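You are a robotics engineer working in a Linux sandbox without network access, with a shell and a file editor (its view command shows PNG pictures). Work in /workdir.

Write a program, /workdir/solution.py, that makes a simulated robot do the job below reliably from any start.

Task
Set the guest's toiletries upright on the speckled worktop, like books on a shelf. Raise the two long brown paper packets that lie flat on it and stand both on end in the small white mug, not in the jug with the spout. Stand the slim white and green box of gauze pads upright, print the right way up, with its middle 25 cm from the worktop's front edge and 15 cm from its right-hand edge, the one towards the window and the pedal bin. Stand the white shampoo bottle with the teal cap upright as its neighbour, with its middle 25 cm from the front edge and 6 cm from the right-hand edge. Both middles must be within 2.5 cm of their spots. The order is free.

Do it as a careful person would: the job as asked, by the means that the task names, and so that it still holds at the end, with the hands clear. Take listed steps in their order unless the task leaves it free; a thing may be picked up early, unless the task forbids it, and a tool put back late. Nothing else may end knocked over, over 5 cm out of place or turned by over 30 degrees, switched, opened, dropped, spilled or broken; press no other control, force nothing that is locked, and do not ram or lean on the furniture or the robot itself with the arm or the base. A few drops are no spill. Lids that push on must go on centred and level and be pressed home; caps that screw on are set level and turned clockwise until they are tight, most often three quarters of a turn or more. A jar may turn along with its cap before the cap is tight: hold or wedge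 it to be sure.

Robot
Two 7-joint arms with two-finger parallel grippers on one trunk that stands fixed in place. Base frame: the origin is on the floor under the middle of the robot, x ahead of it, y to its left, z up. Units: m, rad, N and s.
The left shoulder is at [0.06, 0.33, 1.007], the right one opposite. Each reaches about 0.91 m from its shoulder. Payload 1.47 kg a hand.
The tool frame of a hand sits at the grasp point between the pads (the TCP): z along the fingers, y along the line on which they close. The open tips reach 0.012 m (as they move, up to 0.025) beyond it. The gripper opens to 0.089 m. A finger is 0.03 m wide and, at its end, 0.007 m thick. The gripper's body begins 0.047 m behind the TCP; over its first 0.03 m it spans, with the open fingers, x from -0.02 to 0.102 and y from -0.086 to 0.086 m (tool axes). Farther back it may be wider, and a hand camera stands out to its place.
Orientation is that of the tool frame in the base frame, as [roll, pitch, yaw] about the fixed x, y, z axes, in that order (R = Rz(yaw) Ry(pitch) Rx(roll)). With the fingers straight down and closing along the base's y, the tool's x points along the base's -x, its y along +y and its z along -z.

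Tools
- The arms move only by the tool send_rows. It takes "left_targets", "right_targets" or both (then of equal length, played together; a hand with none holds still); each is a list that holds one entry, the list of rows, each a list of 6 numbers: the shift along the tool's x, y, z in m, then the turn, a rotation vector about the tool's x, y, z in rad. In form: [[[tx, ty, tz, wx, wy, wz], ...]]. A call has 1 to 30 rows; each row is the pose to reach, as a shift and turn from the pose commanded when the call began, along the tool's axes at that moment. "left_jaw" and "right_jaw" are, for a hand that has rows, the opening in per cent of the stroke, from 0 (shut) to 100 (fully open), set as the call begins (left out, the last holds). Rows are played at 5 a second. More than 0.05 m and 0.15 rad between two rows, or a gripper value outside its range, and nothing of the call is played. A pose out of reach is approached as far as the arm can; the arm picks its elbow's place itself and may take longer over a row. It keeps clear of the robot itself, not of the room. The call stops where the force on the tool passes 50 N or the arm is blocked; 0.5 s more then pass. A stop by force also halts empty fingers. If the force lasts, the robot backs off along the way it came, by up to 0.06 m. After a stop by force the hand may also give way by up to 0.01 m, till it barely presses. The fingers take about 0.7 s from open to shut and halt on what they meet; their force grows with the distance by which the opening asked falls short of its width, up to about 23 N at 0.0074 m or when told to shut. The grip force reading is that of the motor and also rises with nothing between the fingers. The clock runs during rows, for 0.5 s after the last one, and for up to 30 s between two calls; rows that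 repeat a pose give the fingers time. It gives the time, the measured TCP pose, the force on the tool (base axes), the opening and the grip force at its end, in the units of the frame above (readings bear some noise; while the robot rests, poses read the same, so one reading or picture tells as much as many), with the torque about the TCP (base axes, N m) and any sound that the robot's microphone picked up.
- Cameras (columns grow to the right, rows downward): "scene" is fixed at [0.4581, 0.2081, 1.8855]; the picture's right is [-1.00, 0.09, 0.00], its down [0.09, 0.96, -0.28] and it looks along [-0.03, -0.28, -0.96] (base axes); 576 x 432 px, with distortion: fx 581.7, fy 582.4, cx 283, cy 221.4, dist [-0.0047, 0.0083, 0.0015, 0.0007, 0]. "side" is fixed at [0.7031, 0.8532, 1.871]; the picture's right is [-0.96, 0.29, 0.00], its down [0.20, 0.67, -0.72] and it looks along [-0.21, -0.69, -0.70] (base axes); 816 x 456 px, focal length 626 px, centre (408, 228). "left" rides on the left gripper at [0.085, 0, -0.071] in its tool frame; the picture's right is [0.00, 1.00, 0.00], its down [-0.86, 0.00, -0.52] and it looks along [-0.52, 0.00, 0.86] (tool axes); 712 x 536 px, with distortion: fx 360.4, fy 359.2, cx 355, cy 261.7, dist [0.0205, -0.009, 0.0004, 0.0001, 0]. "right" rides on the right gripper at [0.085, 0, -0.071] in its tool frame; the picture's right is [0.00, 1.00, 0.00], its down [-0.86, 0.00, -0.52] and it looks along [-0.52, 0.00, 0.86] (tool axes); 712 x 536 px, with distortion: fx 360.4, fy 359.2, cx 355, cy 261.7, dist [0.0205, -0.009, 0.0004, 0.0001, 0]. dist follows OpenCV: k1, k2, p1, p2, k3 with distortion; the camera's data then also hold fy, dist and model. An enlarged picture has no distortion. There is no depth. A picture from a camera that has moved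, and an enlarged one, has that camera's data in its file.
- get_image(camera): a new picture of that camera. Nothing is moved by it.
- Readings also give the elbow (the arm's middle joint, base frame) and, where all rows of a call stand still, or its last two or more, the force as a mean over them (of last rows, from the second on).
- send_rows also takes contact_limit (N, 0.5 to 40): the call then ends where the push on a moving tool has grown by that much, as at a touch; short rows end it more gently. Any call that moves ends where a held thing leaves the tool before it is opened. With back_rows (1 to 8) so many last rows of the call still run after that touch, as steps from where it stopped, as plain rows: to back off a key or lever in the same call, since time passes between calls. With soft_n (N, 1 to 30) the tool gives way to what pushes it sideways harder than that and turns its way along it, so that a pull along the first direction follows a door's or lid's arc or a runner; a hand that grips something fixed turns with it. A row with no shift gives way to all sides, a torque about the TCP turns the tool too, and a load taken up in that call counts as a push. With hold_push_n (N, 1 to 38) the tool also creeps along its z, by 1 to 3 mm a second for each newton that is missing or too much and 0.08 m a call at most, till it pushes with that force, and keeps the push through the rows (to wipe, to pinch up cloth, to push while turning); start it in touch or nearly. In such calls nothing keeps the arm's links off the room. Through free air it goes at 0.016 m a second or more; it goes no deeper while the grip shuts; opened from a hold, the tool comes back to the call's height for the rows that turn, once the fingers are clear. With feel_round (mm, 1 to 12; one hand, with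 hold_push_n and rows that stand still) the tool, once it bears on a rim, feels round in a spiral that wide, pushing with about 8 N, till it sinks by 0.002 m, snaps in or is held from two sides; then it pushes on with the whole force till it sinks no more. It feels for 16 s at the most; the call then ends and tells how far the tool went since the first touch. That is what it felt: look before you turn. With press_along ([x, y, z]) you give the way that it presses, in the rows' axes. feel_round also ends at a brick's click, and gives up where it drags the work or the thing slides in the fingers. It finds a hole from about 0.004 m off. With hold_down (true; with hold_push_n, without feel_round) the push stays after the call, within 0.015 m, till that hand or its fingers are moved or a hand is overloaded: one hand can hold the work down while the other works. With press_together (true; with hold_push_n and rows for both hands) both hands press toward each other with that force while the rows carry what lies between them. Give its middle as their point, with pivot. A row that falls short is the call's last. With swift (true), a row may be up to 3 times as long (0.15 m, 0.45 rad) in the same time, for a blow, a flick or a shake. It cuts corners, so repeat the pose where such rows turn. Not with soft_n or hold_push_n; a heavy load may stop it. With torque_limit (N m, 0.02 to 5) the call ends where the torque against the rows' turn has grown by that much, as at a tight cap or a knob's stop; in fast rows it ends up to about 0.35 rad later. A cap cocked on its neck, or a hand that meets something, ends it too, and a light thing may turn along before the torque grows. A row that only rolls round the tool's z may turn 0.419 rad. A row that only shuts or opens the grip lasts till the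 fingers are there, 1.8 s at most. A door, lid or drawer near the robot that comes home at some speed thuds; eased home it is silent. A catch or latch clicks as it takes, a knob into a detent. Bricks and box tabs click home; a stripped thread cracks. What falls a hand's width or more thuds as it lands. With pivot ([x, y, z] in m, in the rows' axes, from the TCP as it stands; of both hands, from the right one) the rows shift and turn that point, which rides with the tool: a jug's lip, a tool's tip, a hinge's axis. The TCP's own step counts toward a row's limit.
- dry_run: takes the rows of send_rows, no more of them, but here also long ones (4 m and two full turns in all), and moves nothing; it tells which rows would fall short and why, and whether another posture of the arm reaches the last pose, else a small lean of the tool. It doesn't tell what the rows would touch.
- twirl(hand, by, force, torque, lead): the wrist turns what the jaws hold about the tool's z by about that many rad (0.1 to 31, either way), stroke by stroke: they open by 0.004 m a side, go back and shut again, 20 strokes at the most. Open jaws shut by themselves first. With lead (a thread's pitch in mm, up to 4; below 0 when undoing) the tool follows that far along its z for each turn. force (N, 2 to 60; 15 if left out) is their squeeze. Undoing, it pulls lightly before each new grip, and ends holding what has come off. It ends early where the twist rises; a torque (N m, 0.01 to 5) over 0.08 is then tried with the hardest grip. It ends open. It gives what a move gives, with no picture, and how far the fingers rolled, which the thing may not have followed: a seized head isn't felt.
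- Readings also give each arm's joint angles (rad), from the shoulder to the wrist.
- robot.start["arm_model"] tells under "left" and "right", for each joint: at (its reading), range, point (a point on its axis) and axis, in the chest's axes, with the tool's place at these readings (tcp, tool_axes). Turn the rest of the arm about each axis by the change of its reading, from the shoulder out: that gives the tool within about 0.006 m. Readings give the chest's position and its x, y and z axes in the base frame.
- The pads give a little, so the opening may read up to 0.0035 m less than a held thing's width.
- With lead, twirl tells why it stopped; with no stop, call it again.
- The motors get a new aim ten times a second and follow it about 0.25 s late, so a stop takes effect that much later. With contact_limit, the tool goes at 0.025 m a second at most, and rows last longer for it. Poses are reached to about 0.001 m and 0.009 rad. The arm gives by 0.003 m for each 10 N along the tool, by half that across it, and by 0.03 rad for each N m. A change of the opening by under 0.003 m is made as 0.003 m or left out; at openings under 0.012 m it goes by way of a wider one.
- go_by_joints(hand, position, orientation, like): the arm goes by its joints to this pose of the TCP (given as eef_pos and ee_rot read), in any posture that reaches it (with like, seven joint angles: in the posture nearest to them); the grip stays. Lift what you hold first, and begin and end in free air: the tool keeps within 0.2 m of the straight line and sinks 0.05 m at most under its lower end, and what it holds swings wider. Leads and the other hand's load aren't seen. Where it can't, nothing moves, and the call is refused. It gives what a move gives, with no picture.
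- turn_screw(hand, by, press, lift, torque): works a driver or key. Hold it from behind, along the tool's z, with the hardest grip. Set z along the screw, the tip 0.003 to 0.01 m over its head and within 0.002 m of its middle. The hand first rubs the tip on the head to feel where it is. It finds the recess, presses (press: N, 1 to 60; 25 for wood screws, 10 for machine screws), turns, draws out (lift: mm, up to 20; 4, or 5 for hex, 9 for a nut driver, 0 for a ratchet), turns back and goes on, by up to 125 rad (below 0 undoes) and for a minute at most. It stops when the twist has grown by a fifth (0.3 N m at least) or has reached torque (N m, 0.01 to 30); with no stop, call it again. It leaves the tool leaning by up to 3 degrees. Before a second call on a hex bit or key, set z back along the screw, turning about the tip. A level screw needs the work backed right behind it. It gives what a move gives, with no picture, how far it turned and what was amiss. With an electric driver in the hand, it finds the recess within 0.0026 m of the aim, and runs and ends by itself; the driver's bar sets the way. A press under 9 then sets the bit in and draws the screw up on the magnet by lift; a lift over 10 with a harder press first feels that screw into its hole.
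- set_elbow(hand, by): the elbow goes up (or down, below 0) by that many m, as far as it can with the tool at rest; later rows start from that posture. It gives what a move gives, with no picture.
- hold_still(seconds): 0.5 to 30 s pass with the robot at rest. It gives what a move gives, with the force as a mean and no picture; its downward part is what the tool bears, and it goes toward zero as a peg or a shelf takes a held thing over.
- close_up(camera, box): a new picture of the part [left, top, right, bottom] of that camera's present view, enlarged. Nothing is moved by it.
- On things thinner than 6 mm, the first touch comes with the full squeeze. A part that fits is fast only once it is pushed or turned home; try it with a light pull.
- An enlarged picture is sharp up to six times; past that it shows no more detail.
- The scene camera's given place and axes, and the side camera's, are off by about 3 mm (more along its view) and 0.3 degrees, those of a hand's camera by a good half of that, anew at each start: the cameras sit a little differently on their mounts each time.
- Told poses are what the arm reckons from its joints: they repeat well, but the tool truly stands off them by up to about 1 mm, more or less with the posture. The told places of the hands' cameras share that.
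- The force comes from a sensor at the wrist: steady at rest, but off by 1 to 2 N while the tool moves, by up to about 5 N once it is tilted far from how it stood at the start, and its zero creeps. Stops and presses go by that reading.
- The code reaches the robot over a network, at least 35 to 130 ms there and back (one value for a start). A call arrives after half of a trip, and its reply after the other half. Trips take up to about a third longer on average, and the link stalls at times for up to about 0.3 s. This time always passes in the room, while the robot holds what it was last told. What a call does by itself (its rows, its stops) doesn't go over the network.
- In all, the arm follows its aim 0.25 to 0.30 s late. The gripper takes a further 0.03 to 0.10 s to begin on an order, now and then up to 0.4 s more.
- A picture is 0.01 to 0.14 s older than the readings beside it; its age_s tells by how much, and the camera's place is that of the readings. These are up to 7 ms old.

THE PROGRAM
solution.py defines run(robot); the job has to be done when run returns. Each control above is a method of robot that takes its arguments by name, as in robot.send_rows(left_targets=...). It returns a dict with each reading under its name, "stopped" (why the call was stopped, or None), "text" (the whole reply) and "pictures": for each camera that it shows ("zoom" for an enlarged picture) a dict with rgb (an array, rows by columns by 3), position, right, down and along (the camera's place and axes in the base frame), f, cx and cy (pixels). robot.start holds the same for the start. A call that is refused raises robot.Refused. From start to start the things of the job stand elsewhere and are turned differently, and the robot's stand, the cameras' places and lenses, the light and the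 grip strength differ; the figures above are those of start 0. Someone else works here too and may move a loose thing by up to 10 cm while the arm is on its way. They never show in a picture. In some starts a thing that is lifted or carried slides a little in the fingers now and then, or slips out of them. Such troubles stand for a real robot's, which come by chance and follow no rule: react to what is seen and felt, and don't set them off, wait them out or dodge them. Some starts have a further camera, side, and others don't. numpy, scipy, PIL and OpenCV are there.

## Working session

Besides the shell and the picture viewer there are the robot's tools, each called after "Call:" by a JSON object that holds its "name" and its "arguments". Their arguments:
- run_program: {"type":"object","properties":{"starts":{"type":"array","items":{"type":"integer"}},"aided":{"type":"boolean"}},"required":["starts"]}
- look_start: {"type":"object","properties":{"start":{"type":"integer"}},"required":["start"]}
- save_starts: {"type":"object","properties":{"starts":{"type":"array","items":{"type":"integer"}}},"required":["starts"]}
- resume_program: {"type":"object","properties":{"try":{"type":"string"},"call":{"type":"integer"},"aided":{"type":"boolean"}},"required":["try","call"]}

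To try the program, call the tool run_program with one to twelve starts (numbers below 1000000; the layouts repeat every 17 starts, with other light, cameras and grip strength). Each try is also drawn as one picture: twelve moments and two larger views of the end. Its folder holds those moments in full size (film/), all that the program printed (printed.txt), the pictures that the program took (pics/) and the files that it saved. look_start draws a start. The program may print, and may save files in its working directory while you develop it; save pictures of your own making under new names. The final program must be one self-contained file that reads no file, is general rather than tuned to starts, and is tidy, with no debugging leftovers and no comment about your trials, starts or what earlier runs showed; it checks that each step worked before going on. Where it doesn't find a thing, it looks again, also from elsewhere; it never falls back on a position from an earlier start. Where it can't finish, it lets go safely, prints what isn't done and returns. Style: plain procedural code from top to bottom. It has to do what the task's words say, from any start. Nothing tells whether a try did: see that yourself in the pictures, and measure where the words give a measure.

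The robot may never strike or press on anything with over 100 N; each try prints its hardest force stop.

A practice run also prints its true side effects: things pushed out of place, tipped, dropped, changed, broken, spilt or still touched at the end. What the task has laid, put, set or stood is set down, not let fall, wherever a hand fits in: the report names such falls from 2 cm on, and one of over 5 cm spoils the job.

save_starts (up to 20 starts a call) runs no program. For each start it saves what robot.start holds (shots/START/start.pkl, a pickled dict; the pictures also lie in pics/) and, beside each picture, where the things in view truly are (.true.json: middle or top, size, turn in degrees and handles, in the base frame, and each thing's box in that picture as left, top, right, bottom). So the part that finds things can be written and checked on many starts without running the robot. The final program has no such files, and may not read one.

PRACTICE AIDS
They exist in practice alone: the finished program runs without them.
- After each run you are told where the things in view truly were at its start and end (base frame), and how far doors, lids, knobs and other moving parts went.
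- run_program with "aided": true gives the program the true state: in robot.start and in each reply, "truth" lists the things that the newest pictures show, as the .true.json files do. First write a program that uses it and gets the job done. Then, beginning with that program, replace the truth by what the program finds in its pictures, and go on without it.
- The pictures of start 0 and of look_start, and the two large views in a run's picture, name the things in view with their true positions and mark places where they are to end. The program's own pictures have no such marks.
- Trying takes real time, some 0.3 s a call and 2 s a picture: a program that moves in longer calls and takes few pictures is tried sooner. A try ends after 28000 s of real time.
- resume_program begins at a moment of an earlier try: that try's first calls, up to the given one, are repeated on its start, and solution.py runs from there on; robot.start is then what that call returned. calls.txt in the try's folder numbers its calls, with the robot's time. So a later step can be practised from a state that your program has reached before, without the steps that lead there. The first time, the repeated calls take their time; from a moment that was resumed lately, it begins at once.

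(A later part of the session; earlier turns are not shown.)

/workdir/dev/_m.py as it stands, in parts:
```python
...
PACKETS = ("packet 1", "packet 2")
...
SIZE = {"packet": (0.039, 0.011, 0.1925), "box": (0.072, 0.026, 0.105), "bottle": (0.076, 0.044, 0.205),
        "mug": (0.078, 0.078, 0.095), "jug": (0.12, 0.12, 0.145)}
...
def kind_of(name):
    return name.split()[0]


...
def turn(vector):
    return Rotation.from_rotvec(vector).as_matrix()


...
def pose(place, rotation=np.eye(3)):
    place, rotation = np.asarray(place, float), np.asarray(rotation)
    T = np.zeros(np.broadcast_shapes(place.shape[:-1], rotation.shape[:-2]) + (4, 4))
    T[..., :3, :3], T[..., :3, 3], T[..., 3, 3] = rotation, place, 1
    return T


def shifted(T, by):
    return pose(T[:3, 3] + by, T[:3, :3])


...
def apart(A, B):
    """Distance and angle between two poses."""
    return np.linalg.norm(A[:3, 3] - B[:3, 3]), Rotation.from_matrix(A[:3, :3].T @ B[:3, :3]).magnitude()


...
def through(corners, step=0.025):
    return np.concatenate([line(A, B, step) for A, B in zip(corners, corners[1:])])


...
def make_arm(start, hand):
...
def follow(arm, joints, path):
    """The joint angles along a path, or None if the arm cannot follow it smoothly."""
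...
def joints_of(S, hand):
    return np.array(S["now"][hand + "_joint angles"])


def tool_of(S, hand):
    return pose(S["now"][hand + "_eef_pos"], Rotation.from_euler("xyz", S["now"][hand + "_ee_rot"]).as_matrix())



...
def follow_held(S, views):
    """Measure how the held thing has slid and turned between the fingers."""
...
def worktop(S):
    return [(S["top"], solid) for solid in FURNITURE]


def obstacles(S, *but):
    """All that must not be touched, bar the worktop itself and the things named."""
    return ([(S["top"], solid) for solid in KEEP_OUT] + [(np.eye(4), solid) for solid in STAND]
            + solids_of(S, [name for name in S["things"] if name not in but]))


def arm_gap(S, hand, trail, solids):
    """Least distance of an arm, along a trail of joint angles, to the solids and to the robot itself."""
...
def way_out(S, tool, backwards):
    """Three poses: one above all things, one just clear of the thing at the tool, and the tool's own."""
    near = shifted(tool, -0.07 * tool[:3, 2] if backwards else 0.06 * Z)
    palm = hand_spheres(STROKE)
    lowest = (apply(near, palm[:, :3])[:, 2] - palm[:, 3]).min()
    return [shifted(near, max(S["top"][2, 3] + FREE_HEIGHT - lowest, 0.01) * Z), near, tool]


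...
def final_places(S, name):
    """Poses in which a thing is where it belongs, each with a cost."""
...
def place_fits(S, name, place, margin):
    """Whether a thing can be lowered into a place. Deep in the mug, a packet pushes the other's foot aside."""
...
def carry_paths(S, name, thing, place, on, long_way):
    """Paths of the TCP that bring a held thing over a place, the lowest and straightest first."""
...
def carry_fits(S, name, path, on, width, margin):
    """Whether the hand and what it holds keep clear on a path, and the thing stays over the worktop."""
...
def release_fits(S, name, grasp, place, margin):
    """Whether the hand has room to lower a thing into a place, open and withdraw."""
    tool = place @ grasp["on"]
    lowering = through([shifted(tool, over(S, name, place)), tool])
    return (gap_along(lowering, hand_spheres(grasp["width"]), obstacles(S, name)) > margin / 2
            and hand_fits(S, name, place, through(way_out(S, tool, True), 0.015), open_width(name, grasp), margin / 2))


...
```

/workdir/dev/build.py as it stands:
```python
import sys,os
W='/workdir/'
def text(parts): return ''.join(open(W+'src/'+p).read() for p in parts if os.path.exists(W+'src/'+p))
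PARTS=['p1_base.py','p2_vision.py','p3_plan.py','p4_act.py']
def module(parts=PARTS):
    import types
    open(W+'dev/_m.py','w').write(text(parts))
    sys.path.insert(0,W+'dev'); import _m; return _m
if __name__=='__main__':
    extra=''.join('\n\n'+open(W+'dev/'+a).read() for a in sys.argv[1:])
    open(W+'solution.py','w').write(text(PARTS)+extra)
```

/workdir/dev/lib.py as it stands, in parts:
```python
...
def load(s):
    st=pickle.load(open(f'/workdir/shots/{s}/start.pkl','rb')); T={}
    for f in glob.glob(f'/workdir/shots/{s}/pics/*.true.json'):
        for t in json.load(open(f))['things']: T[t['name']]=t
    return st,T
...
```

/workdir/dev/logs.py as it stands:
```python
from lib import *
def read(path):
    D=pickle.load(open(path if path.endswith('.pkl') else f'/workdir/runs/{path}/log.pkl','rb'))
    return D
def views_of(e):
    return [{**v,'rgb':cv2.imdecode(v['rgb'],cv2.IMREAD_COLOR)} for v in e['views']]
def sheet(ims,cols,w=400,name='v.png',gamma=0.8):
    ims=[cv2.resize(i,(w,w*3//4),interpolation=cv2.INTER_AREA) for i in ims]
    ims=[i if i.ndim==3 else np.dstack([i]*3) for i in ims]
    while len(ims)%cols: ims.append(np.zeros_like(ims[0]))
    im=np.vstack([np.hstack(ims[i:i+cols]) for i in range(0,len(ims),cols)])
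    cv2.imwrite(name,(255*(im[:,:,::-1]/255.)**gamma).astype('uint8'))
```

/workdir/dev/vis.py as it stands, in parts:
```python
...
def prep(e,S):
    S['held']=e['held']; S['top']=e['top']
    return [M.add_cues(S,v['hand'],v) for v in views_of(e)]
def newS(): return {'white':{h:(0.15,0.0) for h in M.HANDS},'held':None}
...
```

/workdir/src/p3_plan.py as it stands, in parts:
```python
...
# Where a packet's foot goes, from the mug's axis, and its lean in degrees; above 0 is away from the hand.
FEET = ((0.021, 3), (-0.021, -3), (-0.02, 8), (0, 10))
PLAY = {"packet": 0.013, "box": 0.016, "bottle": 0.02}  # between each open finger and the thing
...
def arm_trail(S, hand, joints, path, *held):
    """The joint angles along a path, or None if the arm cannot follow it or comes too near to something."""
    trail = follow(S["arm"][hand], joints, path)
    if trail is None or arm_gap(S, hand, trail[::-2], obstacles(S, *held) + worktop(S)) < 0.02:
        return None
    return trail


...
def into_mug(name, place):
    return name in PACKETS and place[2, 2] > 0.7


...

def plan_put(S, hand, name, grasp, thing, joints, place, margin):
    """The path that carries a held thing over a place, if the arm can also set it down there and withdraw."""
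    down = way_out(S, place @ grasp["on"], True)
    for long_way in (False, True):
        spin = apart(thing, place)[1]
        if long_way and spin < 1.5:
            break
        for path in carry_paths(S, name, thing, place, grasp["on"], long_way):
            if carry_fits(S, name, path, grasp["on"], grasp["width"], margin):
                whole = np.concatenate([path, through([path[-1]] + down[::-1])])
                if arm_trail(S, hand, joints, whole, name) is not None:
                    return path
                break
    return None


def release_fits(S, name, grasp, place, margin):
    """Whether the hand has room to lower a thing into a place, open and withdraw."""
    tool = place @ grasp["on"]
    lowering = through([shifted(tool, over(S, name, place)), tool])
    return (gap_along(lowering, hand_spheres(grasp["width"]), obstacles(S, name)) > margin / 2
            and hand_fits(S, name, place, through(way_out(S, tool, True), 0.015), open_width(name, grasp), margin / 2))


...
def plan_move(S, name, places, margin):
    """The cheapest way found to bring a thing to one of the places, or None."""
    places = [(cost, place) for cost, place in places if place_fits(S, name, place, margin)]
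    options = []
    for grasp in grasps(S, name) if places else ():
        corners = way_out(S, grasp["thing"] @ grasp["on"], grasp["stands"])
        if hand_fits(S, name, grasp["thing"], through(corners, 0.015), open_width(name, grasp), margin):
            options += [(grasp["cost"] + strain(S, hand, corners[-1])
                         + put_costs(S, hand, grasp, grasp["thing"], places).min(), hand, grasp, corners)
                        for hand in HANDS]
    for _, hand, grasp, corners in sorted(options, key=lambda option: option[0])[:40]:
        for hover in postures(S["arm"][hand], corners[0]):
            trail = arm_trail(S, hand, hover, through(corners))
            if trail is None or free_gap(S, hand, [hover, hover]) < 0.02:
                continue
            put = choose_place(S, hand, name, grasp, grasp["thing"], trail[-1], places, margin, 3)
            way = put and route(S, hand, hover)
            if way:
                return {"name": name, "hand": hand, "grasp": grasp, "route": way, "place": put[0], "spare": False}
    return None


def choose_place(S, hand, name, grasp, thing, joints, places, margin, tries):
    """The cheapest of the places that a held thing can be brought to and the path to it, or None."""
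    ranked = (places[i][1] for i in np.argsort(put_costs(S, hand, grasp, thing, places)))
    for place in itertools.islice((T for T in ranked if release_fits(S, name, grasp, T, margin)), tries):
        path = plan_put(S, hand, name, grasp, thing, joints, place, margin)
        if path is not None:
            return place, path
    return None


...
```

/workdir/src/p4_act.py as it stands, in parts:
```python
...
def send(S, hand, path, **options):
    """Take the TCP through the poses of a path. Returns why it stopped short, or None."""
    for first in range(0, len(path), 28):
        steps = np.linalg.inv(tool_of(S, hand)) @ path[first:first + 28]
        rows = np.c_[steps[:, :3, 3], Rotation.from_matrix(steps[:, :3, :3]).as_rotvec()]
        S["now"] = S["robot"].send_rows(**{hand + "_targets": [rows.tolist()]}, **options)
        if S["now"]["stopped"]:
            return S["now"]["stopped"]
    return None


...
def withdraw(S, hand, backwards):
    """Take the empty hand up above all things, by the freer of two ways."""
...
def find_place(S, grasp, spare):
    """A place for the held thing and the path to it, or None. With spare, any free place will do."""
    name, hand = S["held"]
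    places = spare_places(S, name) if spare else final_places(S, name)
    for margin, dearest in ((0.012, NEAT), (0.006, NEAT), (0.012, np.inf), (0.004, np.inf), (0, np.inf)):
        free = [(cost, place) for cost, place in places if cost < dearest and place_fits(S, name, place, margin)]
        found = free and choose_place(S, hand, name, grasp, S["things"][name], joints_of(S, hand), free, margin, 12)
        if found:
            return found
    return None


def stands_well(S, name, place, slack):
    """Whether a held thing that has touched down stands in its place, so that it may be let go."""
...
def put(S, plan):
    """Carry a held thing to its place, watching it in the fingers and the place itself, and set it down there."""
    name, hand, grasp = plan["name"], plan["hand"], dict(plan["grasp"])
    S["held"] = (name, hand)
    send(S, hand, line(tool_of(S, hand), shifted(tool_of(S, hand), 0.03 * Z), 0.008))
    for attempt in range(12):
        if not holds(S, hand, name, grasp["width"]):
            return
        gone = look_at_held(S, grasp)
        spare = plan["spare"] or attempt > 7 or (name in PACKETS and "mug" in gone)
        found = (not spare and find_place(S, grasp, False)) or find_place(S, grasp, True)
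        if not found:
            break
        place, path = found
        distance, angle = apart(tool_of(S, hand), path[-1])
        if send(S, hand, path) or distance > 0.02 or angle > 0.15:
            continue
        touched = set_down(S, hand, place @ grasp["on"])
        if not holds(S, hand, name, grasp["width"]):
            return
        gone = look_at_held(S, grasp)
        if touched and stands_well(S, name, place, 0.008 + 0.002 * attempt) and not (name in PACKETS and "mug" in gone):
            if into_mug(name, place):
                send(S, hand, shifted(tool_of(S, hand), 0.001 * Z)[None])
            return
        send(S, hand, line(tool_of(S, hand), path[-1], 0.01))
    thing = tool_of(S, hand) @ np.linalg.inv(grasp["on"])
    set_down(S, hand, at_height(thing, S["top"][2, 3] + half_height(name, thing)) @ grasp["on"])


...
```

```bash
cd /workdir/dev; python - <<'EOF'
p='../src/p3_plan.py'; s=open(p).read()
s=s.replace("FEET = ((0.021, 3), (-0.021, -3), (-0.02, 8), (0, 10))","FEET = ((0.0235, 1.5), (-0.0235, -1.5), (-0.02, 8), (0, 10))")
open(p,'w').write(s)
p='../src/p4_act.py'; s=open(p).read()
s=s.replace('''    for first in range(0, len(path), 28):
''','''    path = through([tool_of(S, hand), *path], 0.04)
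    for first in range(0, len(path), 28):
''')
s=s.replace('''        if touched and stands_well(S, name, place, 0.008 + 0.002 * attempt) and not (name in PACKETS and "mug" in gone):
            if into_mug(name, place):
                send(S, hand, shifted(tool_of(S, hand), 0.001 * Z)[None])
            return
''','''        lost_mug = into_mug(name, place) and "mug" in gone
        if touched and not lost_mug and stands_well(S, name, place, 0.008 + 0.002 * attempt):
            if into_mug(name, place):
                send(S, hand, [shifted(tool_of(S, hand), 0.001 * Z)])  # a packet let go under load would jump
            return
''')
open(p,'w').write(s)
EOF
python build.py hook.py; awk 'length>120{print FILENAME": "FNR}' ../src/*.py
```

```text
(no output)
```

Call:
{"name": "run_program", "arguments": {"starts": [71,79,80,84,69,88], "aided": true}}

```text
start 71: the program ran to its end; ended at 338 s after 195 calls; force stops 0; side effects: none; picture: runs/016_start71/film.png
truly, at the start (base frame, m): dental kit packet middle [0.46, 0.21, 0.776], turned -90.0 degrees; mug middle [0.686, 0.076, 0.817], turned -84.0 degrees; comb packet middle [0.524, 0.051, 0.774], turned -177.0 degrees; shampoo bottle middle [0.373, -0.109, 0.867], turned -90.0 degrees; wash cupboard worktop top [0.609, 0.038, 0.77], turned -90.0 degrees; box of gauze pads middle [0.451, 0.112, 0.822], turned 0.0 degrees; shampoo bottle flip lid middle [0.373, -0.109, 0.97], turned to -0.0 degrees (shut 0.0, open 150.0); white jug middle [0.45, 0.342, 0.843], turned -60.0 degrees; kettle lid middle [0.711, 0.379, 0.985], turned to -0.0 degrees (shut 0.0, open 82.0); kettle switch middle [0.613, 0.327, 0.808], turned to 0.0 degrees (shut 0.0, open 14.0); lid middle [0.8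, 0.1, 1.036], turned -90.0 degrees; sponge middle [0.565, 0.35, 0.786]
truly, at the end (base frame, m): dental kit packet middle [0.656, 0.087, 0.874], turned 105.0 degrees; mug middle [0.686, 0.076, 0.817], turned -84.0 degrees; comb packet middle [0.713, 0.101, 0.871], turned 102.0 degrees; shampoo bottle middle [0.584, -0.13, 0.867], turned 180.0 degrees; wash cupboard worktop top [0.609, 0.038, 0.77], turned -90.0 degrees; box of gauze pads middle [0.599, -0.042, 0.822], turned -1.0 degrees; shampoo bottle flip lid middle [0.584, -0.13, 0.97], turned to -0.0 degrees (shut 0.0, open 150.0); white jug middle [0.45, 0.342, 0.843], turned -60.0 degrees; kettle lid middle [0.711, 0.379, 0.985], turned to -0.0 degrees (shut 0.0, open 82.0)
truly, parts that move: shampoo bottle flip lid turns from 0 (shut) to 150 (open) degrees: -0 at the start, -0 to -0 on the way, -0 at the end; kettle lid turns from 0 (shut) to 82 (open) degrees: -0 at the start, -0 to -0 on the way, -0 at the end; kettle switch turns from 0 (shut) to 14 (open) degrees: 0 at the start, 0 to 0 on the way, 0 at the end; shower gel bottle flip lid turns from 0 (shut) to 150 (open) degrees: -0 at the start, -0 to -0 on the way, -0 at the end; wash cupboard drawer slides from 0 (shut) to 415 (open) mm: 0 at the start, 0 to 0 on the way, 0 at the end; spray bottle trigger turns from 0 (shut) to 20 (open) degrees: -0 at the start, -0 to -0 on the way, -0 at the end; top drawer unit drawer slides from 0 (shut) to 415 (open) mm: 0 at the start, 0 to 0 on the way, 0 at the end; second drawer unit drawer slides from 0 (shut) to 415 (open) mm: 0 at the start, 0 to 0 on the way, 0 at the end
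Both packets stand in the mug, box and bottle on their spots.
['box', 'bottle', 'packet 1(lost)', 'packet 2', 'packet 1'] cpu 66 looks 34 leans [4, 5]

start 79: the program ran to its end; ended at 347 s after 193 calls; force stops 0; side effects: none; picture: runs/016_start79/film.png
truly, at the start (base frame, m): dental kit packet middle [0.41, 0.16, 0.776], turned -90.0 degrees; mug middle [0.456, 0.063, 0.817], turned 149.0 degrees; comb packet middle [0.551, -0.054, 0.774], turned 85.0 degrees; shampoo bottle middle [0.306, -0.152, 0.867], turned -90.0 degrees; wash cupboard worktop top [0.559, -0.012, 0.77], turned -90.0 degrees; box of gauze pads middle [0.38, -0.171, 0.822], turned 0.0 degrees; shampoo bottle flip lid middle [0.306, -0.152, 0.97], turned to -0.0 degrees (shut 0.0, open 150.0); white jug middle [0.4, 0.292, 0.843], turned -60.0 degrees; kettle lid middle [0.661, 0.329, 0.985], turned to -0.0 degrees (shut 0.0, open 82.0); lid middle [0.75, 0.05, 1.036], turned -90.0 degrees; kettle switch middle [0.563, 0.277, 0.808], turned to 0.0 degrees (shut 0.0, open 14.0); sponge middle [0.515, 0.3, 0.786]; kettle middle [0.66, 0.301, 0.884], turned -90.0 degrees; shower gel bottle flip lid middle [0.75, -0.2, 0.95], turned to -0.0 degrees (shut 0.0, open 150.0)
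truly, at the end (base frame, m): dental kit packet middle [0.414, 0.069, 0.874], turned -78.0 degrees; mug middle [0.371, 0.075, 0.817], turned 145.0 degrees; comb packet middle [0.357, 0.056, 0.872], turned -73.0 degrees; shampoo bottle middle [0.531, -0.179, 0.867], turned -3.0 degrees; wash cupboard worktop top [0.559, -0.012, 0.77], turned -90.0 degrees; box of gauze pads middle [0.525, -0.1, 0.823], turned -179.0 degrees; shampoo bottle flip lid middle [0.531, -0.179, 0.97], turned to -0.0 degrees (shut 0.0, open 150.0); white jug middle [0.4, 0.292, 0.843], turned -60.0 degrees; kettle lid middle [0.661, 0.329, 0.985], turned to -0.0 degrees (shut 0.0, open 82.0)
truly, parts that move: shampoo bottle flip lid turns from 0 (shut) to 150 (open) degrees: -0 at the start, -0 to -0 on the way, -0 at the end; kettle lid turns from 0 (shut) to 82 (open) degrees: -0 at the start, -0 to -0 on the way, -0 at the end; kettle switch turns from 0 (shut) to 14 (open) degrees: 0 at the start, 0 to 0 on the way, 0 at the end; shower gel bottle flip lid turns from 0 (shut) to 150 (open) degrees: -0 at the start, -0 to -0 on the way, -0 at the end; spray bottle trigger turns from 0 (shut) to 20 (open) degrees: -0 at the start, -0 to -0 on the way, -0 at the end; wash cupboard drawer slides from 0 (shut) to 415 (open) mm: 0 at the start, 0 to 0 on the way, 0 at the end; top drawer unit drawer slides from 0 (shut) to 415 (open) mm: 0 at the start, 0 to 0 on the way, 0 at the end
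Both packets stand in the mug, box and bottle on their spots.
['box', 'bottle', 'packet 2(x)', 'packet 2', 'packet 1'] cpu 68 looks 33 leans [3, 5]

start 80: the program ran to its end; ended at 279 s after 173 calls; force stops 0; side effects: none; picture: runs/016_start80/film.png
truly, at the start (base frame, m): dental kit packet middle [0.452, 0.14, 0.776], turned -91.0 degrees; mug middle [0.671, 0.064, 0.817], turned -165.0 degrees; comb packet middle [0.531, 0.001, 0.774], turned 13.0 degrees; shampoo bottle middle [0.489, -0.188, 0.867], turned -90.0 degrees; wash cupboard worktop top [0.609, -0.012, 0.77], turned -90.0 degrees; box of gauze pads middle [0.432, 0.013, 0.822], turned 0.0 degrees; shampoo bottle flip lid middle [0.489, -0.188, 0.97], turned to -0.0 degrees (shut 0.0, open 150.0); white jug middle [0.45, 0.292, 0.843], turned -60.0 degrees; shower gel bottle flip lid middle [0.8, -0.2, 0.95], turned to -0.0 degrees (shut 0.0, open 150.0); kettle lid middle [0.711, 0.329, 0.985], turned to -0.0 degrees (shut 0.0, open 82.0); kettle switch middle [0.613, 0.277, 0.808], turned to 0.0 degrees (shut 0.0, open 14.0)
truly, at the end (base frame, m): dental kit packet middle [0.718, 0.073, 0.874], turned 99.0 degrees; mug middle [0.671, 0.064, 0.817], turned -165.0 degrees; comb packet middle [0.66, 0.062, 0.872], turned -79.0 degrees; shampoo bottle middle [0.586, -0.179, 0.867], turned -117.0 degrees; wash cupboard worktop top [0.609, -0.012, 0.77], turned -90.0 degrees; box of gauze pads middle [0.581, -0.08, 0.822], turned 0.0 degrees; shampoo bottle flip lid middle [0.585, -0.178, 0.97], turned to -0.0 degrees (shut 0.0, open 150.0); white jug middle [0.45, 0.292, 0.843], turned -60.0 degrees; kettle lid middle [0.711, 0.329, 0.985], turned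 to -0.0 degrees (shut 0.0, open 82.0)
truly, parts that move: shampoo bottle flip lid turns from 0 (shut) to 150 (open) degrees: -0 at the start, -0 to -0 on the way, -0 at the end; shower gel bottle flip lid turns from 0 (shut) to 150 (open) degrees: -0 at the start, -0 to -0 on the way, -0 at the end; kettle lid turns from 0 (shut) to 82 (open) degrees: -0 at the start, -0 to -0 on the way, -0 at the end; kettle switch turns from 0 (shut) to 14 (open) degrees: 0 at the start, 0 to 0 on the way, 0 at the end; wash cupboard drawer slides from 0 (shut) to 415 (open) mm: 0 at the start, 0 to 0 on the way, 0 at the end; top drawer unit drawer slides from 0 (shut) to 415 (open) mm: 0 at the start, 0 to 0 on the way, 0 at the end
Both packets stand in the mug, box and bottle on their spots.
['bottle', 'packet 1', 'packet 2', 'box'] cpu 57 looks 31 leans [6, 3]

start 84: the program ran to its end; ended at 325 s after 197 calls; force stops 0; side effects: none; picture: runs/016_start84/film.png
truly, at the start (base frame, m): dental kit packet middle [0.46, 0.16, 0.776], turned -90.0 degrees; mug middle [0.634, 0.066, 0.817], turned 172.0 degrees; comb packet middle [0.459, 0.014, 0.774], turned -93.0 degrees; shampoo bottle middle [0.482, -0.179, 0.867], turned -90.0 degrees; wash cupboard worktop top [0.609, -0.012, 0.77], turned -90.0 degrees; box of gauze pads middle [0.42, -0.08, 0.822], turned 0.0 degrees; shampoo bottle flip lid middle [0.482, -0.179, 0.97], turned to -0.0 degrees (shut 0.0, open 150.0); white jug middle [0.45, 0.292, 0.843], turned -60.0 degrees; kettle lid middle [0.711, 0.329, 0.985], turned to -0.0 degrees (shut 0.0, open 82.0)
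truly, at the end (base frame, m): dental kit packet middle [0.624, 0.075, 0.874], turned 69.0 degrees; mug middle [0.634, 0.067, 0.817], turned 172.0 degrees; comb packet middle [0.679, 0.06, 0.872], turned 75.0 degrees; shampoo bottle middle [0.58, -0.177, 0.867], turned -117.0 degrees; wash cupboard worktop top [0.609, -0.012, 0.77], turned -90.0 degrees; box of gauze pads middle [0.583, -0.089, 0.822], turned 0.0 degrees; shampoo bottle flip lid middle [0.579, -0.176, 0.97], turned to -0.0 degrees (shut 0.0, open 150.0); white jug middle [0.45, 0.292, 0.843], turned -60.0 degrees; kettle lid middle [0.711, 0.329, 0.985], turned to -0.0 degrees (shut 0.0, open 82.0)
truly, parts that move: shampoo bottle flip lid turns from 0 (shut) to 150 (open) degrees: -0 at the start, -0 to -0 on the way, -0 at the end; kettle lid turns from 0 (shut) to 82 (open) degrees: -0 at the start, -0 to -0 on the way, -0 at the end; kettle switch turns from 0 (shut) to 14 (open) degrees: 0 at the start, 0 to 0 on the way, 0 at the end; shower gel bottle flip lid turns from 0 (shut) to 150 (open) degrees: -0 at the start, -0 to -0 on the way, -0 at the end; wash cupboard drawer slides from 0 (shut) to 415 (open) mm: 0 at the start, 0 to 0 on the way, 0 at the end; top drawer unit drawer slides from 0 (shut) to 415 (open) mm: 0 at the start, 0 to 0 on the way, 0 at the end
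Both packets stand in the mug, box and bottle on their spots.
['box', 'bottle', 'packet 1(x)', 'packet 2', 'packet 1'] cpu 65 looks 33 leans [7, 1]

start 69: the program ran to its end; ended at 276 s after 168 calls; force stops 0; side effects: none; picture: runs/016_start69/film.png
truly, at the start (base frame, m): dental kit packet middle [0.41, 0.16, 0.776], turned -90.0 degrees; mug middle [0.601, 0.028, 0.817], turned 177.0 degrees; comb packet middle [0.561, -0.089, 0.774], turned -81.0 degrees; shampoo bottle middle [0.433, -0.184, 0.867], turned -90.0 degrees; wash cupboard worktop top [0.559, -0.012, 0.77], turned -90.0 degrees; box of gauze pads middle [0.404, 0.002, 0.822], turned 0.0 degrees; shampoo bottle flip lid middle [0.433, -0.184, 0.97], turned to -0.0 degrees (shut 0.0, open 150.0); white jug middle [0.4, 0.292, 0.843], turned -60.0 degrees; lid middle [0.75, 0.05, 1.036], turned -90.0 degrees; kettle lid middle [0.661, 0.329, 0.985], turned to -0.0 degrees (shut 0.0, open 82.0); shower gel bottle flip lid middle [0.75, -0.2, 0.95], turned to -0.0 degrees (shut 0.0, open 150.0); nail brush middle [0.74, 0.195, 1.387], turned -10.0 degrees; kettle switch middle [0.563, 0.277, 0.808], turned to 0.0 degrees (shut 0.0, open 14.0); deodorant can middle [0.74, 0.12, 1.447], turned -90.0 degrees
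truly, at the end (base frame, m): dental kit packet middle [0.645, 0.028, 0.862], turned 98.0 degrees; mug middle [0.601, 0.028, 0.817], turned 177.0 degrees; comb packet middle [0.596, 0.03, 0.872], turned 83.0 degrees; shampoo bottle middle [0.535, -0.178, 0.867], turned -146.0 degrees; wash cupboard worktop top [0.559, -0.012, 0.77], turned -90.0 degrees; box of gauze pads middle [0.529, -0.079, 0.822], turned 2.0 degrees; shampoo bottle flip lid middle [0.535, -0.178, 0.97], turned to -0.0 degrees (shut 0.0, open 150.0); white jug middle [0.4, 0.292, 0.843], turned -60.0 degrees; kettle lid middle [0.661, 0.329, 0.985], turned to -0.0 degrees (shut 0.0, open 82.0)
truly, parts that move: shampoo bottle flip lid turns from 0 (shut) to 150 (open) degrees: -0 at the start, -0 to -0 on the way, -0 at the end; kettle lid turns from 0 (shut) to 82 (open) degrees: -0 at the start, -0 to -0 on the way, -0 at the end; shower gel bottle flip lid turns from 0 (shut) to 150 (open) degrees: -0 at the start, -0 to -0 on the way, -0 at the end; kettle switch turns from 0 (shut) to 14 (open) degrees: 0 at the start, 0 to 0 on the way, 0 at the end; spray bottle trigger turns from 0 (shut) to 20 (open) degrees: -0 at the start, -0 to -0 on the way, -0 at the end; wash cupboard drawer slides from 0 (shut) to 415 (open) mm: 0 at the start, 0 to 0 on the way, 0 at the end; top drawer unit drawer slides from 0 (shut) to 415 (open) mm: 0 at the start, 0 to 0 on the way, 0 at the end
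Both packets stand in the mug, box and bottle on their spots.
['bottle', 'packet 1', 'packet 2', 'box'] cpu 56 looks 29 leans [29, 3]

start 88: the program ran to its end; ended at 279 s after 163 calls; force stops 0; side effects: none; picture: runs/016_start88/film.png
truly, at the start (base frame, m): dental kit packet middle [0.46, 0.21, 0.776], turned -90.0 degrees; mug middle [0.686, 0.076, 0.817], turned -84.0 degrees; comb packet middle [0.524, 0.051, 0.774], turned -177.0 degrees; shampoo bottle middle [0.373, -0.109, 0.867], turned -90.0 degrees; wash cupboard worktop top [0.609, 0.038, 0.77], turned -90.0 degrees; box of gauze pads middle [0.451, 0.112, 0.822], turned 0.0 degrees; shampoo bottle flip lid middle [0.373, -0.109, 0.97], turned to -0.0 degrees (shut 0.0, open 150.0); white jug middle [0.45, 0.342, 0.843], turned -60.0 degrees; kettle lid middle [0.711, 0.379, 0.985], turned to -0.0 degrees (shut 0.0, open 82.0); kettle switch middle [0.613, 0.327, 0.808], turned to 0.0 degrees (shut 0.0, open 14.0); lid middle [0.8, 0.1, 1.036], turned -90.0 degrees; sponge middle [0.565, 0.35, 0.786]; nail brush middle [0.79, 0.245, 1.387], turned -10.0 degrees
truly, at the end (base frame, m): dental kit packet middle [0.713, 0.106, 0.874], turned 107.0 degrees; mug middle [0.687, 0.079, 0.817], turned -85.0 degrees; comb packet middle [0.656, 0.095, 0.872], turned 94.0 degrees; shampoo bottle middle [0.582, -0.126, 0.867], turned 178.0 degrees; wash cupboard worktop top [0.609, 0.038, 0.77], turned -90.0 degrees; box of gauze pads middle [0.598, -0.04, 0.822], turned 1.0 degrees; shampoo bottle flip lid middle [0.582, -0.126, 0.97], turned to -0.0 degrees (shut 0.0, open 150.0); white jug middle [0.45, 0.342, 0.843], turned -60.0 degrees; kettle lid middle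 [0.711, 0.379, 0.985], turned to -0.0 degrees (shut 0.0, open 82.0)
truly, parts that move: shampoo bottle flip lid turns from 0 (shut) to 150 (open) degrees: -0 at the start, -0 to -0 on the way, -0 at the end; kettle lid turns from 0 (shut) to 82 (open) degrees: -0 at the start, -0 to -0 on the way, -0 at the end; kettle switch turns from 0 (shut) to 14 (open) degrees: 0 at the start, 0 to 0 on the way, 0 at the end; shower gel bottle flip lid turns from 0 (shut) to 150 (open) degrees: -0 at the start, -0 to -0 on the way, -0 at the end; wash cupboard drawer slides from 0 (shut) to 415 (open) mm: 0 at the start, 0 to 0 on the way, 0 at the end; top drawer unit drawer slides from 0 (shut) to 415 (open) mm: 0 at the start, 0 to 0 on the way, 0 at the end
Both packets stand in the mug, box and bottle on their spots.
['box', 'bottle', 'packet 1', 'packet 2'] cpu 55 looks 29 leans [2, 4]
```

```bash
cd /workdir/dev; for s in 84 80 69; do grep -A12 "PLAN.*bottle" ../runs/016_start$s/notes.txt | grep -v "call [0-9]* $" | sed 's/: the force on the tool changed by.*|/ F/' | cut -c1-140 | sed '/S4/q'; done; cat > w10.py <<'EOF'
from vis import *
r=sys.argv[1]; D=read(r); L=D['log']; st=D['start']
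for i,e in enumerate(L):
    if not(e['held'] and e['held'][0]=='bottle'): continue
    n,h=e['held']; S={'now':e['now'],'arm':{h:M.make_arm(st,h) for h in M.HANDS},'top':e['top'],'things':e['after'],'held':e['held']}
    g={'on':np.linalg.inv(S['things'][n])@M.tool_of(S,h),'width':0.044}; T=S['things'][n]
    print(i,'yaw %.0f'%np.degrees(np.arctan2(T[1,0],T[0,0])),M.joints_of(S,h),g['on'][:3,3])
    for c,p in M.final_places(S,n)[:12:6]:
        o=f'  yaw {np.degrees(np.arctan2(p[1,0],p[0,0])):.0f} fits {M.place_fits(S,n,p,0.006)} rel {M.release_fits(S,n,g,p,0.006)} '
        for path in M.carry_paths(S,n,T,p,g['on'],False):
            if M.carry_fits(S,n,path,g['on'],g['width'],0.006):
                whole=np.concatenate([path,M.through([path[-1]]+M.way_out(S,p@g['on'],True)[::-1])]); tr=M.follow(S['arm'][h],M.joints_of(S,h),whole)
                o+='F' if tr is None else '%.3f '%M.arm_gap(S,h,tr,M.obstacles(S,n)+M.worktop(S))
            else: o+='c'
        print(o[:110])
EOF
python w10.py 016_start84; python w10.py 016_start80 | head -6
```

```text
PLAN call 48 bottle:right az87/60->0/60 spare=False 0s
 take True 0.0437 27.9 call 61
   w 11 call 64 H:bottle err4 (0.67,84)
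   w 12 call 67 H:bottle err3 (0.65,77)
  stop 69 send_rows stopped in row 11 (right hand) F [[0.5769, -0.1902, 0.8993]]
 set_down True dz -0.0008 F [-0.3, 0.1, -3.1] open 0.0437 call 69
   w 13 call 71 H:bottle err4 (0.66,76)
 stands_well True bottom -0.0011 off [0.001 0.017]
PLAN call 87 packet 1:right az-0/35->45/-53 spare=False 0s
PLAN call 12 bottle:right az89/60->0/60 spare=False 0s
 take True 0.0432 27.7 call 25
   w 4 call 28 box (0.38,40) | H:bottle err1 (0.71,83)
   w 5 call 31 H:bottle err3 (0.70,84)
  stop 33 send_rows stopped in row 10 (right hand) F [[0.5811, -0.1891, 0.9004]]
 set_down True dz 0.0019 F [0.7, -0.3, -0.3] open 0.0432 call 33
   w 6 call 35 H:bottle err3 (0.69,84)
 stands_well True bottom 0.0016 off [0.002 0.008]
PLAN call 51 packet 1:left az-1/25->-15/-63 spare=False 0s
PLAN call 12 bottle:right az82/-45->1/-45 spare=False 0s
   w 1 call 16 packet 2 (0.68,55)
 take True 0.0444 27.9 call 24
   w 4 call 27 H:bottle err2 (0.65,57)
   w 5 call 30 H:bottle err2 (0.67,57)
  stop 32 send_rows stopped in row 11 (right hand) F [[0.5314, -0.1836, 0.9104]]
 set_down True dz -0.0016 F [-0.1, 0.3, -2.6] open 0.0444 call 32
   w 6 call 34 box (0.39,40) | H:bottle err3 (0.63,57) | packet 2 (0.68,45)
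 stands_well True bottom -0.0029 off [0.002 0.025]
PLAN call 49 packet 1:right az-0/35->15/-53 spare=False 0s
11 yaw 85 [-1.124  0.096  1.018  2.346  1.107  1.161 -2.306] [-0.011  0.003  0.025]
  yaw 0 fits True rel True Fcccc0.013 cccc-0.017 -0.016 c-0.015 c-0.029 -0.029 c-0.029 c
  yaw 180 fits True rel False cccccccccccccccccccc
12 yaw 60 [-0.979  0.195  1.04   2.304  1.482  0.696 -2.265] [-0.013  0.002  0.028]
  yaw 0 fits True rel True FF0.051 cF0.044 F0.017 cF0.001 F-0.011 cF-0.019 -0.008 -0.026 cF
  yaw 180 fits True rel False cccccccccccccccccccc
13 yaw 60 [-0.96   0.321  1.035  2.292  1.442  0.616 -2.29 ] [-0.013  0.002  0.028]
  yaw 0 fits True rel True FFccc0.038 Fccc-0.000 Fccc-0.021 -0.010 ccc
  yaw 180 fits True rel False cccccccccccccccccccc
4 yaw 89 [-1.189  0.204  1.089  2.295  0.997  1.138 -2.278] [-0.009 -0.     0.026]
  yaw 0 fits True rel True FFcFc0.008 0.007 c0.008 c-0.020 -0.020 c-0.019 c-0.029 -0.029 c-0.029 c
  yaw 180 fits True rel False cccccccccccccccccccc
5 yaw 58 [-1.079  0.251  1.152  2.295  1.454  0.644 -2.248] [-0.008 -0.001  0.026]
  yaw 0 fits True rel True FFcFc0.032 FcFc-0.005 FcFc-0.023 -0.028 cFc
  yaw 180 fits True rel False cccccccccccccccccccc
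```

```bash
cd /workdir/dev; python - <<'EOF'
p='../src/p3_plan.py'; s=open(p).read()
a=s.index('def plan_put'); b=s.index('def release_fits')
s=s[:a]+'''def plan_put(S, hand, name, grasp, thing, joints, place, margin, effort):
    """A path that carries a held thing over a place, if the arm can also set it down there and withdraw."""
    down = way_out(S, place @ grasp["on"], True)[::-1]
    for long_way in (False, True) if apart(thing, place)[1] > 1.5 else (False,):
        paths = (path for path in carry_paths(S, name, thing, place, grasp["on"], long_way)
                 if carry_fits(S, name, path, grasp["on"], grasp["width"], margin))
        for path in itertools.islice(paths, effort):
            if arm_trail(S, hand, joints, np.concatenate([path, through([path[-1]] + down)]), name) is not None:
                return path
    return None


'''+s[b:]
s=s.replace("places, margin, 3)\n","places, margin, 1)\n").replace("def choose_place(S, hand, name, grasp, thing, joints, places, margin, tries):","def choose_place(S, hand, name, grasp, thing, joints, places, margin, effort):")
s=s.replace("release_fits(S, name, grasp, T, margin)), tries):","release_fits(S, name, grasp, T, margin)), 3 * effort):").replace("joints, place, margin)\n        if path is not None:","joints, place, margin, effort)\n        if path is not None:")
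open(p,'w').write(s)
p='../src/p4_act.py'; s=open(p).read()
s=s.replace("free, margin, 12)","free, margin, 4)").replace("# a packet let go under load would jump","# so that it is not let go under load")
open(p,'w').write(s)
EOF
cat > w11.py <<'EOF'
from vis import *
import collections
res=collections.defaultdict(list); rng=np.random.default_rng(0)
for r in sorted(glob.glob('/workdir/runs/01[46]_start*/log.pkl'))[int(sys.argv[1])::2]:
    L=read(r)['log']; S=newS(); prep(L[0],S)
    for i,e in enumerate(L[:-1]):
        if not e['held']: continue
        n,h=e['held']; A=e['after'][n]; V=prep(e,S); S['now']=e['now']; tool=M.tool_of(S,h)
        stage='lift' if not L[i-1]['held'] else 'down' if not L[i+1]['held'] else 'over'
        for slide in (0,0.015,0.03,0.05):
            if n in M.PACKETS and stage=='lift': P=tool@M.pose((0,0,0),M.turn(slide*8*M.Y))@np.linalg.inv(tool)@A
            else: P=M.shifted(A,slide*A[:3,2])
            S['things']={**e['things'],n:P}; M.follow_held(S,V); B=S['things'][n]
            foot=lambda T:T[:3,3]-M.SIZE[M.kind_of(n)][2]/2*T[:3,2]
            res[(M.kind_of(n),stage,slide)].append(1000*np.linalg.norm(foot(B)-foot(A)))
pickle.dump(dict(res),open(f'r{sys.argv[1]}.pkl','wb'))
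EOF
cat > w11b.py <<'EOF'
import pickle,numpy as np
A,B=[pickle.load(open(f'r{i}.pkl','rb')) for i in (0,1)]
for k in sorted({k[:2] for k in A}):
    print(k,len(A[k+(0,)]+B[k+(0,)]),' | '.join('%g: med %.0f max %.0f n>10 %d'%(s*1000,np.median(v),v.max(),(v>10).sum()) for s in (0,0.015,0.03,0.05) for v in [np.array(A[k+(s,)]+B[k+(s,)])]))
EOF
export OMP_NUM_THREADS=1 OPENBLAS_NUM_THREADS=1; (python w11.py 0 & sleep 2; python w11.py 1; wait); python w11b.py
```

```text
('bottle', 'down') 12 0: med 0 max 0 n>10 0 | 15: med 1 max 3 n>10 0 | 30: med 1 max 3 n>10 0 | 50: med 1 max 3 n>10 0
('bottle', 'lift') 12 0: med 0 max 0 n>10 0 | 15: med 5 max 15 n>10 3 | 30: med 7 max 30 n>10 5 | 50: med 10 max 50 n>10 6
('bottle', 'over') 12 0: med 0 max 0 n>10 0 | 15: med 1 max 5 n>10 0 | 30: med 1 max 4 n>10 0 | 50: med 1 max 4 n>10 0
('box', 'down') 12 0: med 0 max 1 n>10 0 | 15: med 2 max 14 n>10 1 | 30: med 1 max 14 n>10 1 | 50: med 2 max 14 n>10 3
('box', 'lift') 12 0: med 0 max 1 n>10 0 | 15: med 1 max 4 n>10 0 | 30: med 1 max 3 n>10 0 | 50: med 3 max 83 n>10 2
('box', 'over') 19 0: med 0 max 1 n>10 0 | 15: med 1 max 13 n>10 2 | 30: med 2 max 15 n>10 1 | 50: med 2 max 16 n>10 4
('packet', 'down') 24 0: med 0 max 3 n>10 0 | 15: med 13 max 17 n>10 16 | 30: med 31 max 37 n>10 24 | 50: med 49 max 59 n>10 24
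('packet', 'lift') 27 0: med 0 max 12 n>10 1 | 15: med 1 max 9 n>10 0 | 30: med 2 max 12 n>10 1 | 50: med 1 max 19 n>10 1
('packet', 'over') 24 0: med 0 max 1 n>10 0 | 15: med 11 max 19 n>10 13 | 30: med 28 max 53 n>10 24 | 50: med 49 max 66 n>10 24
```

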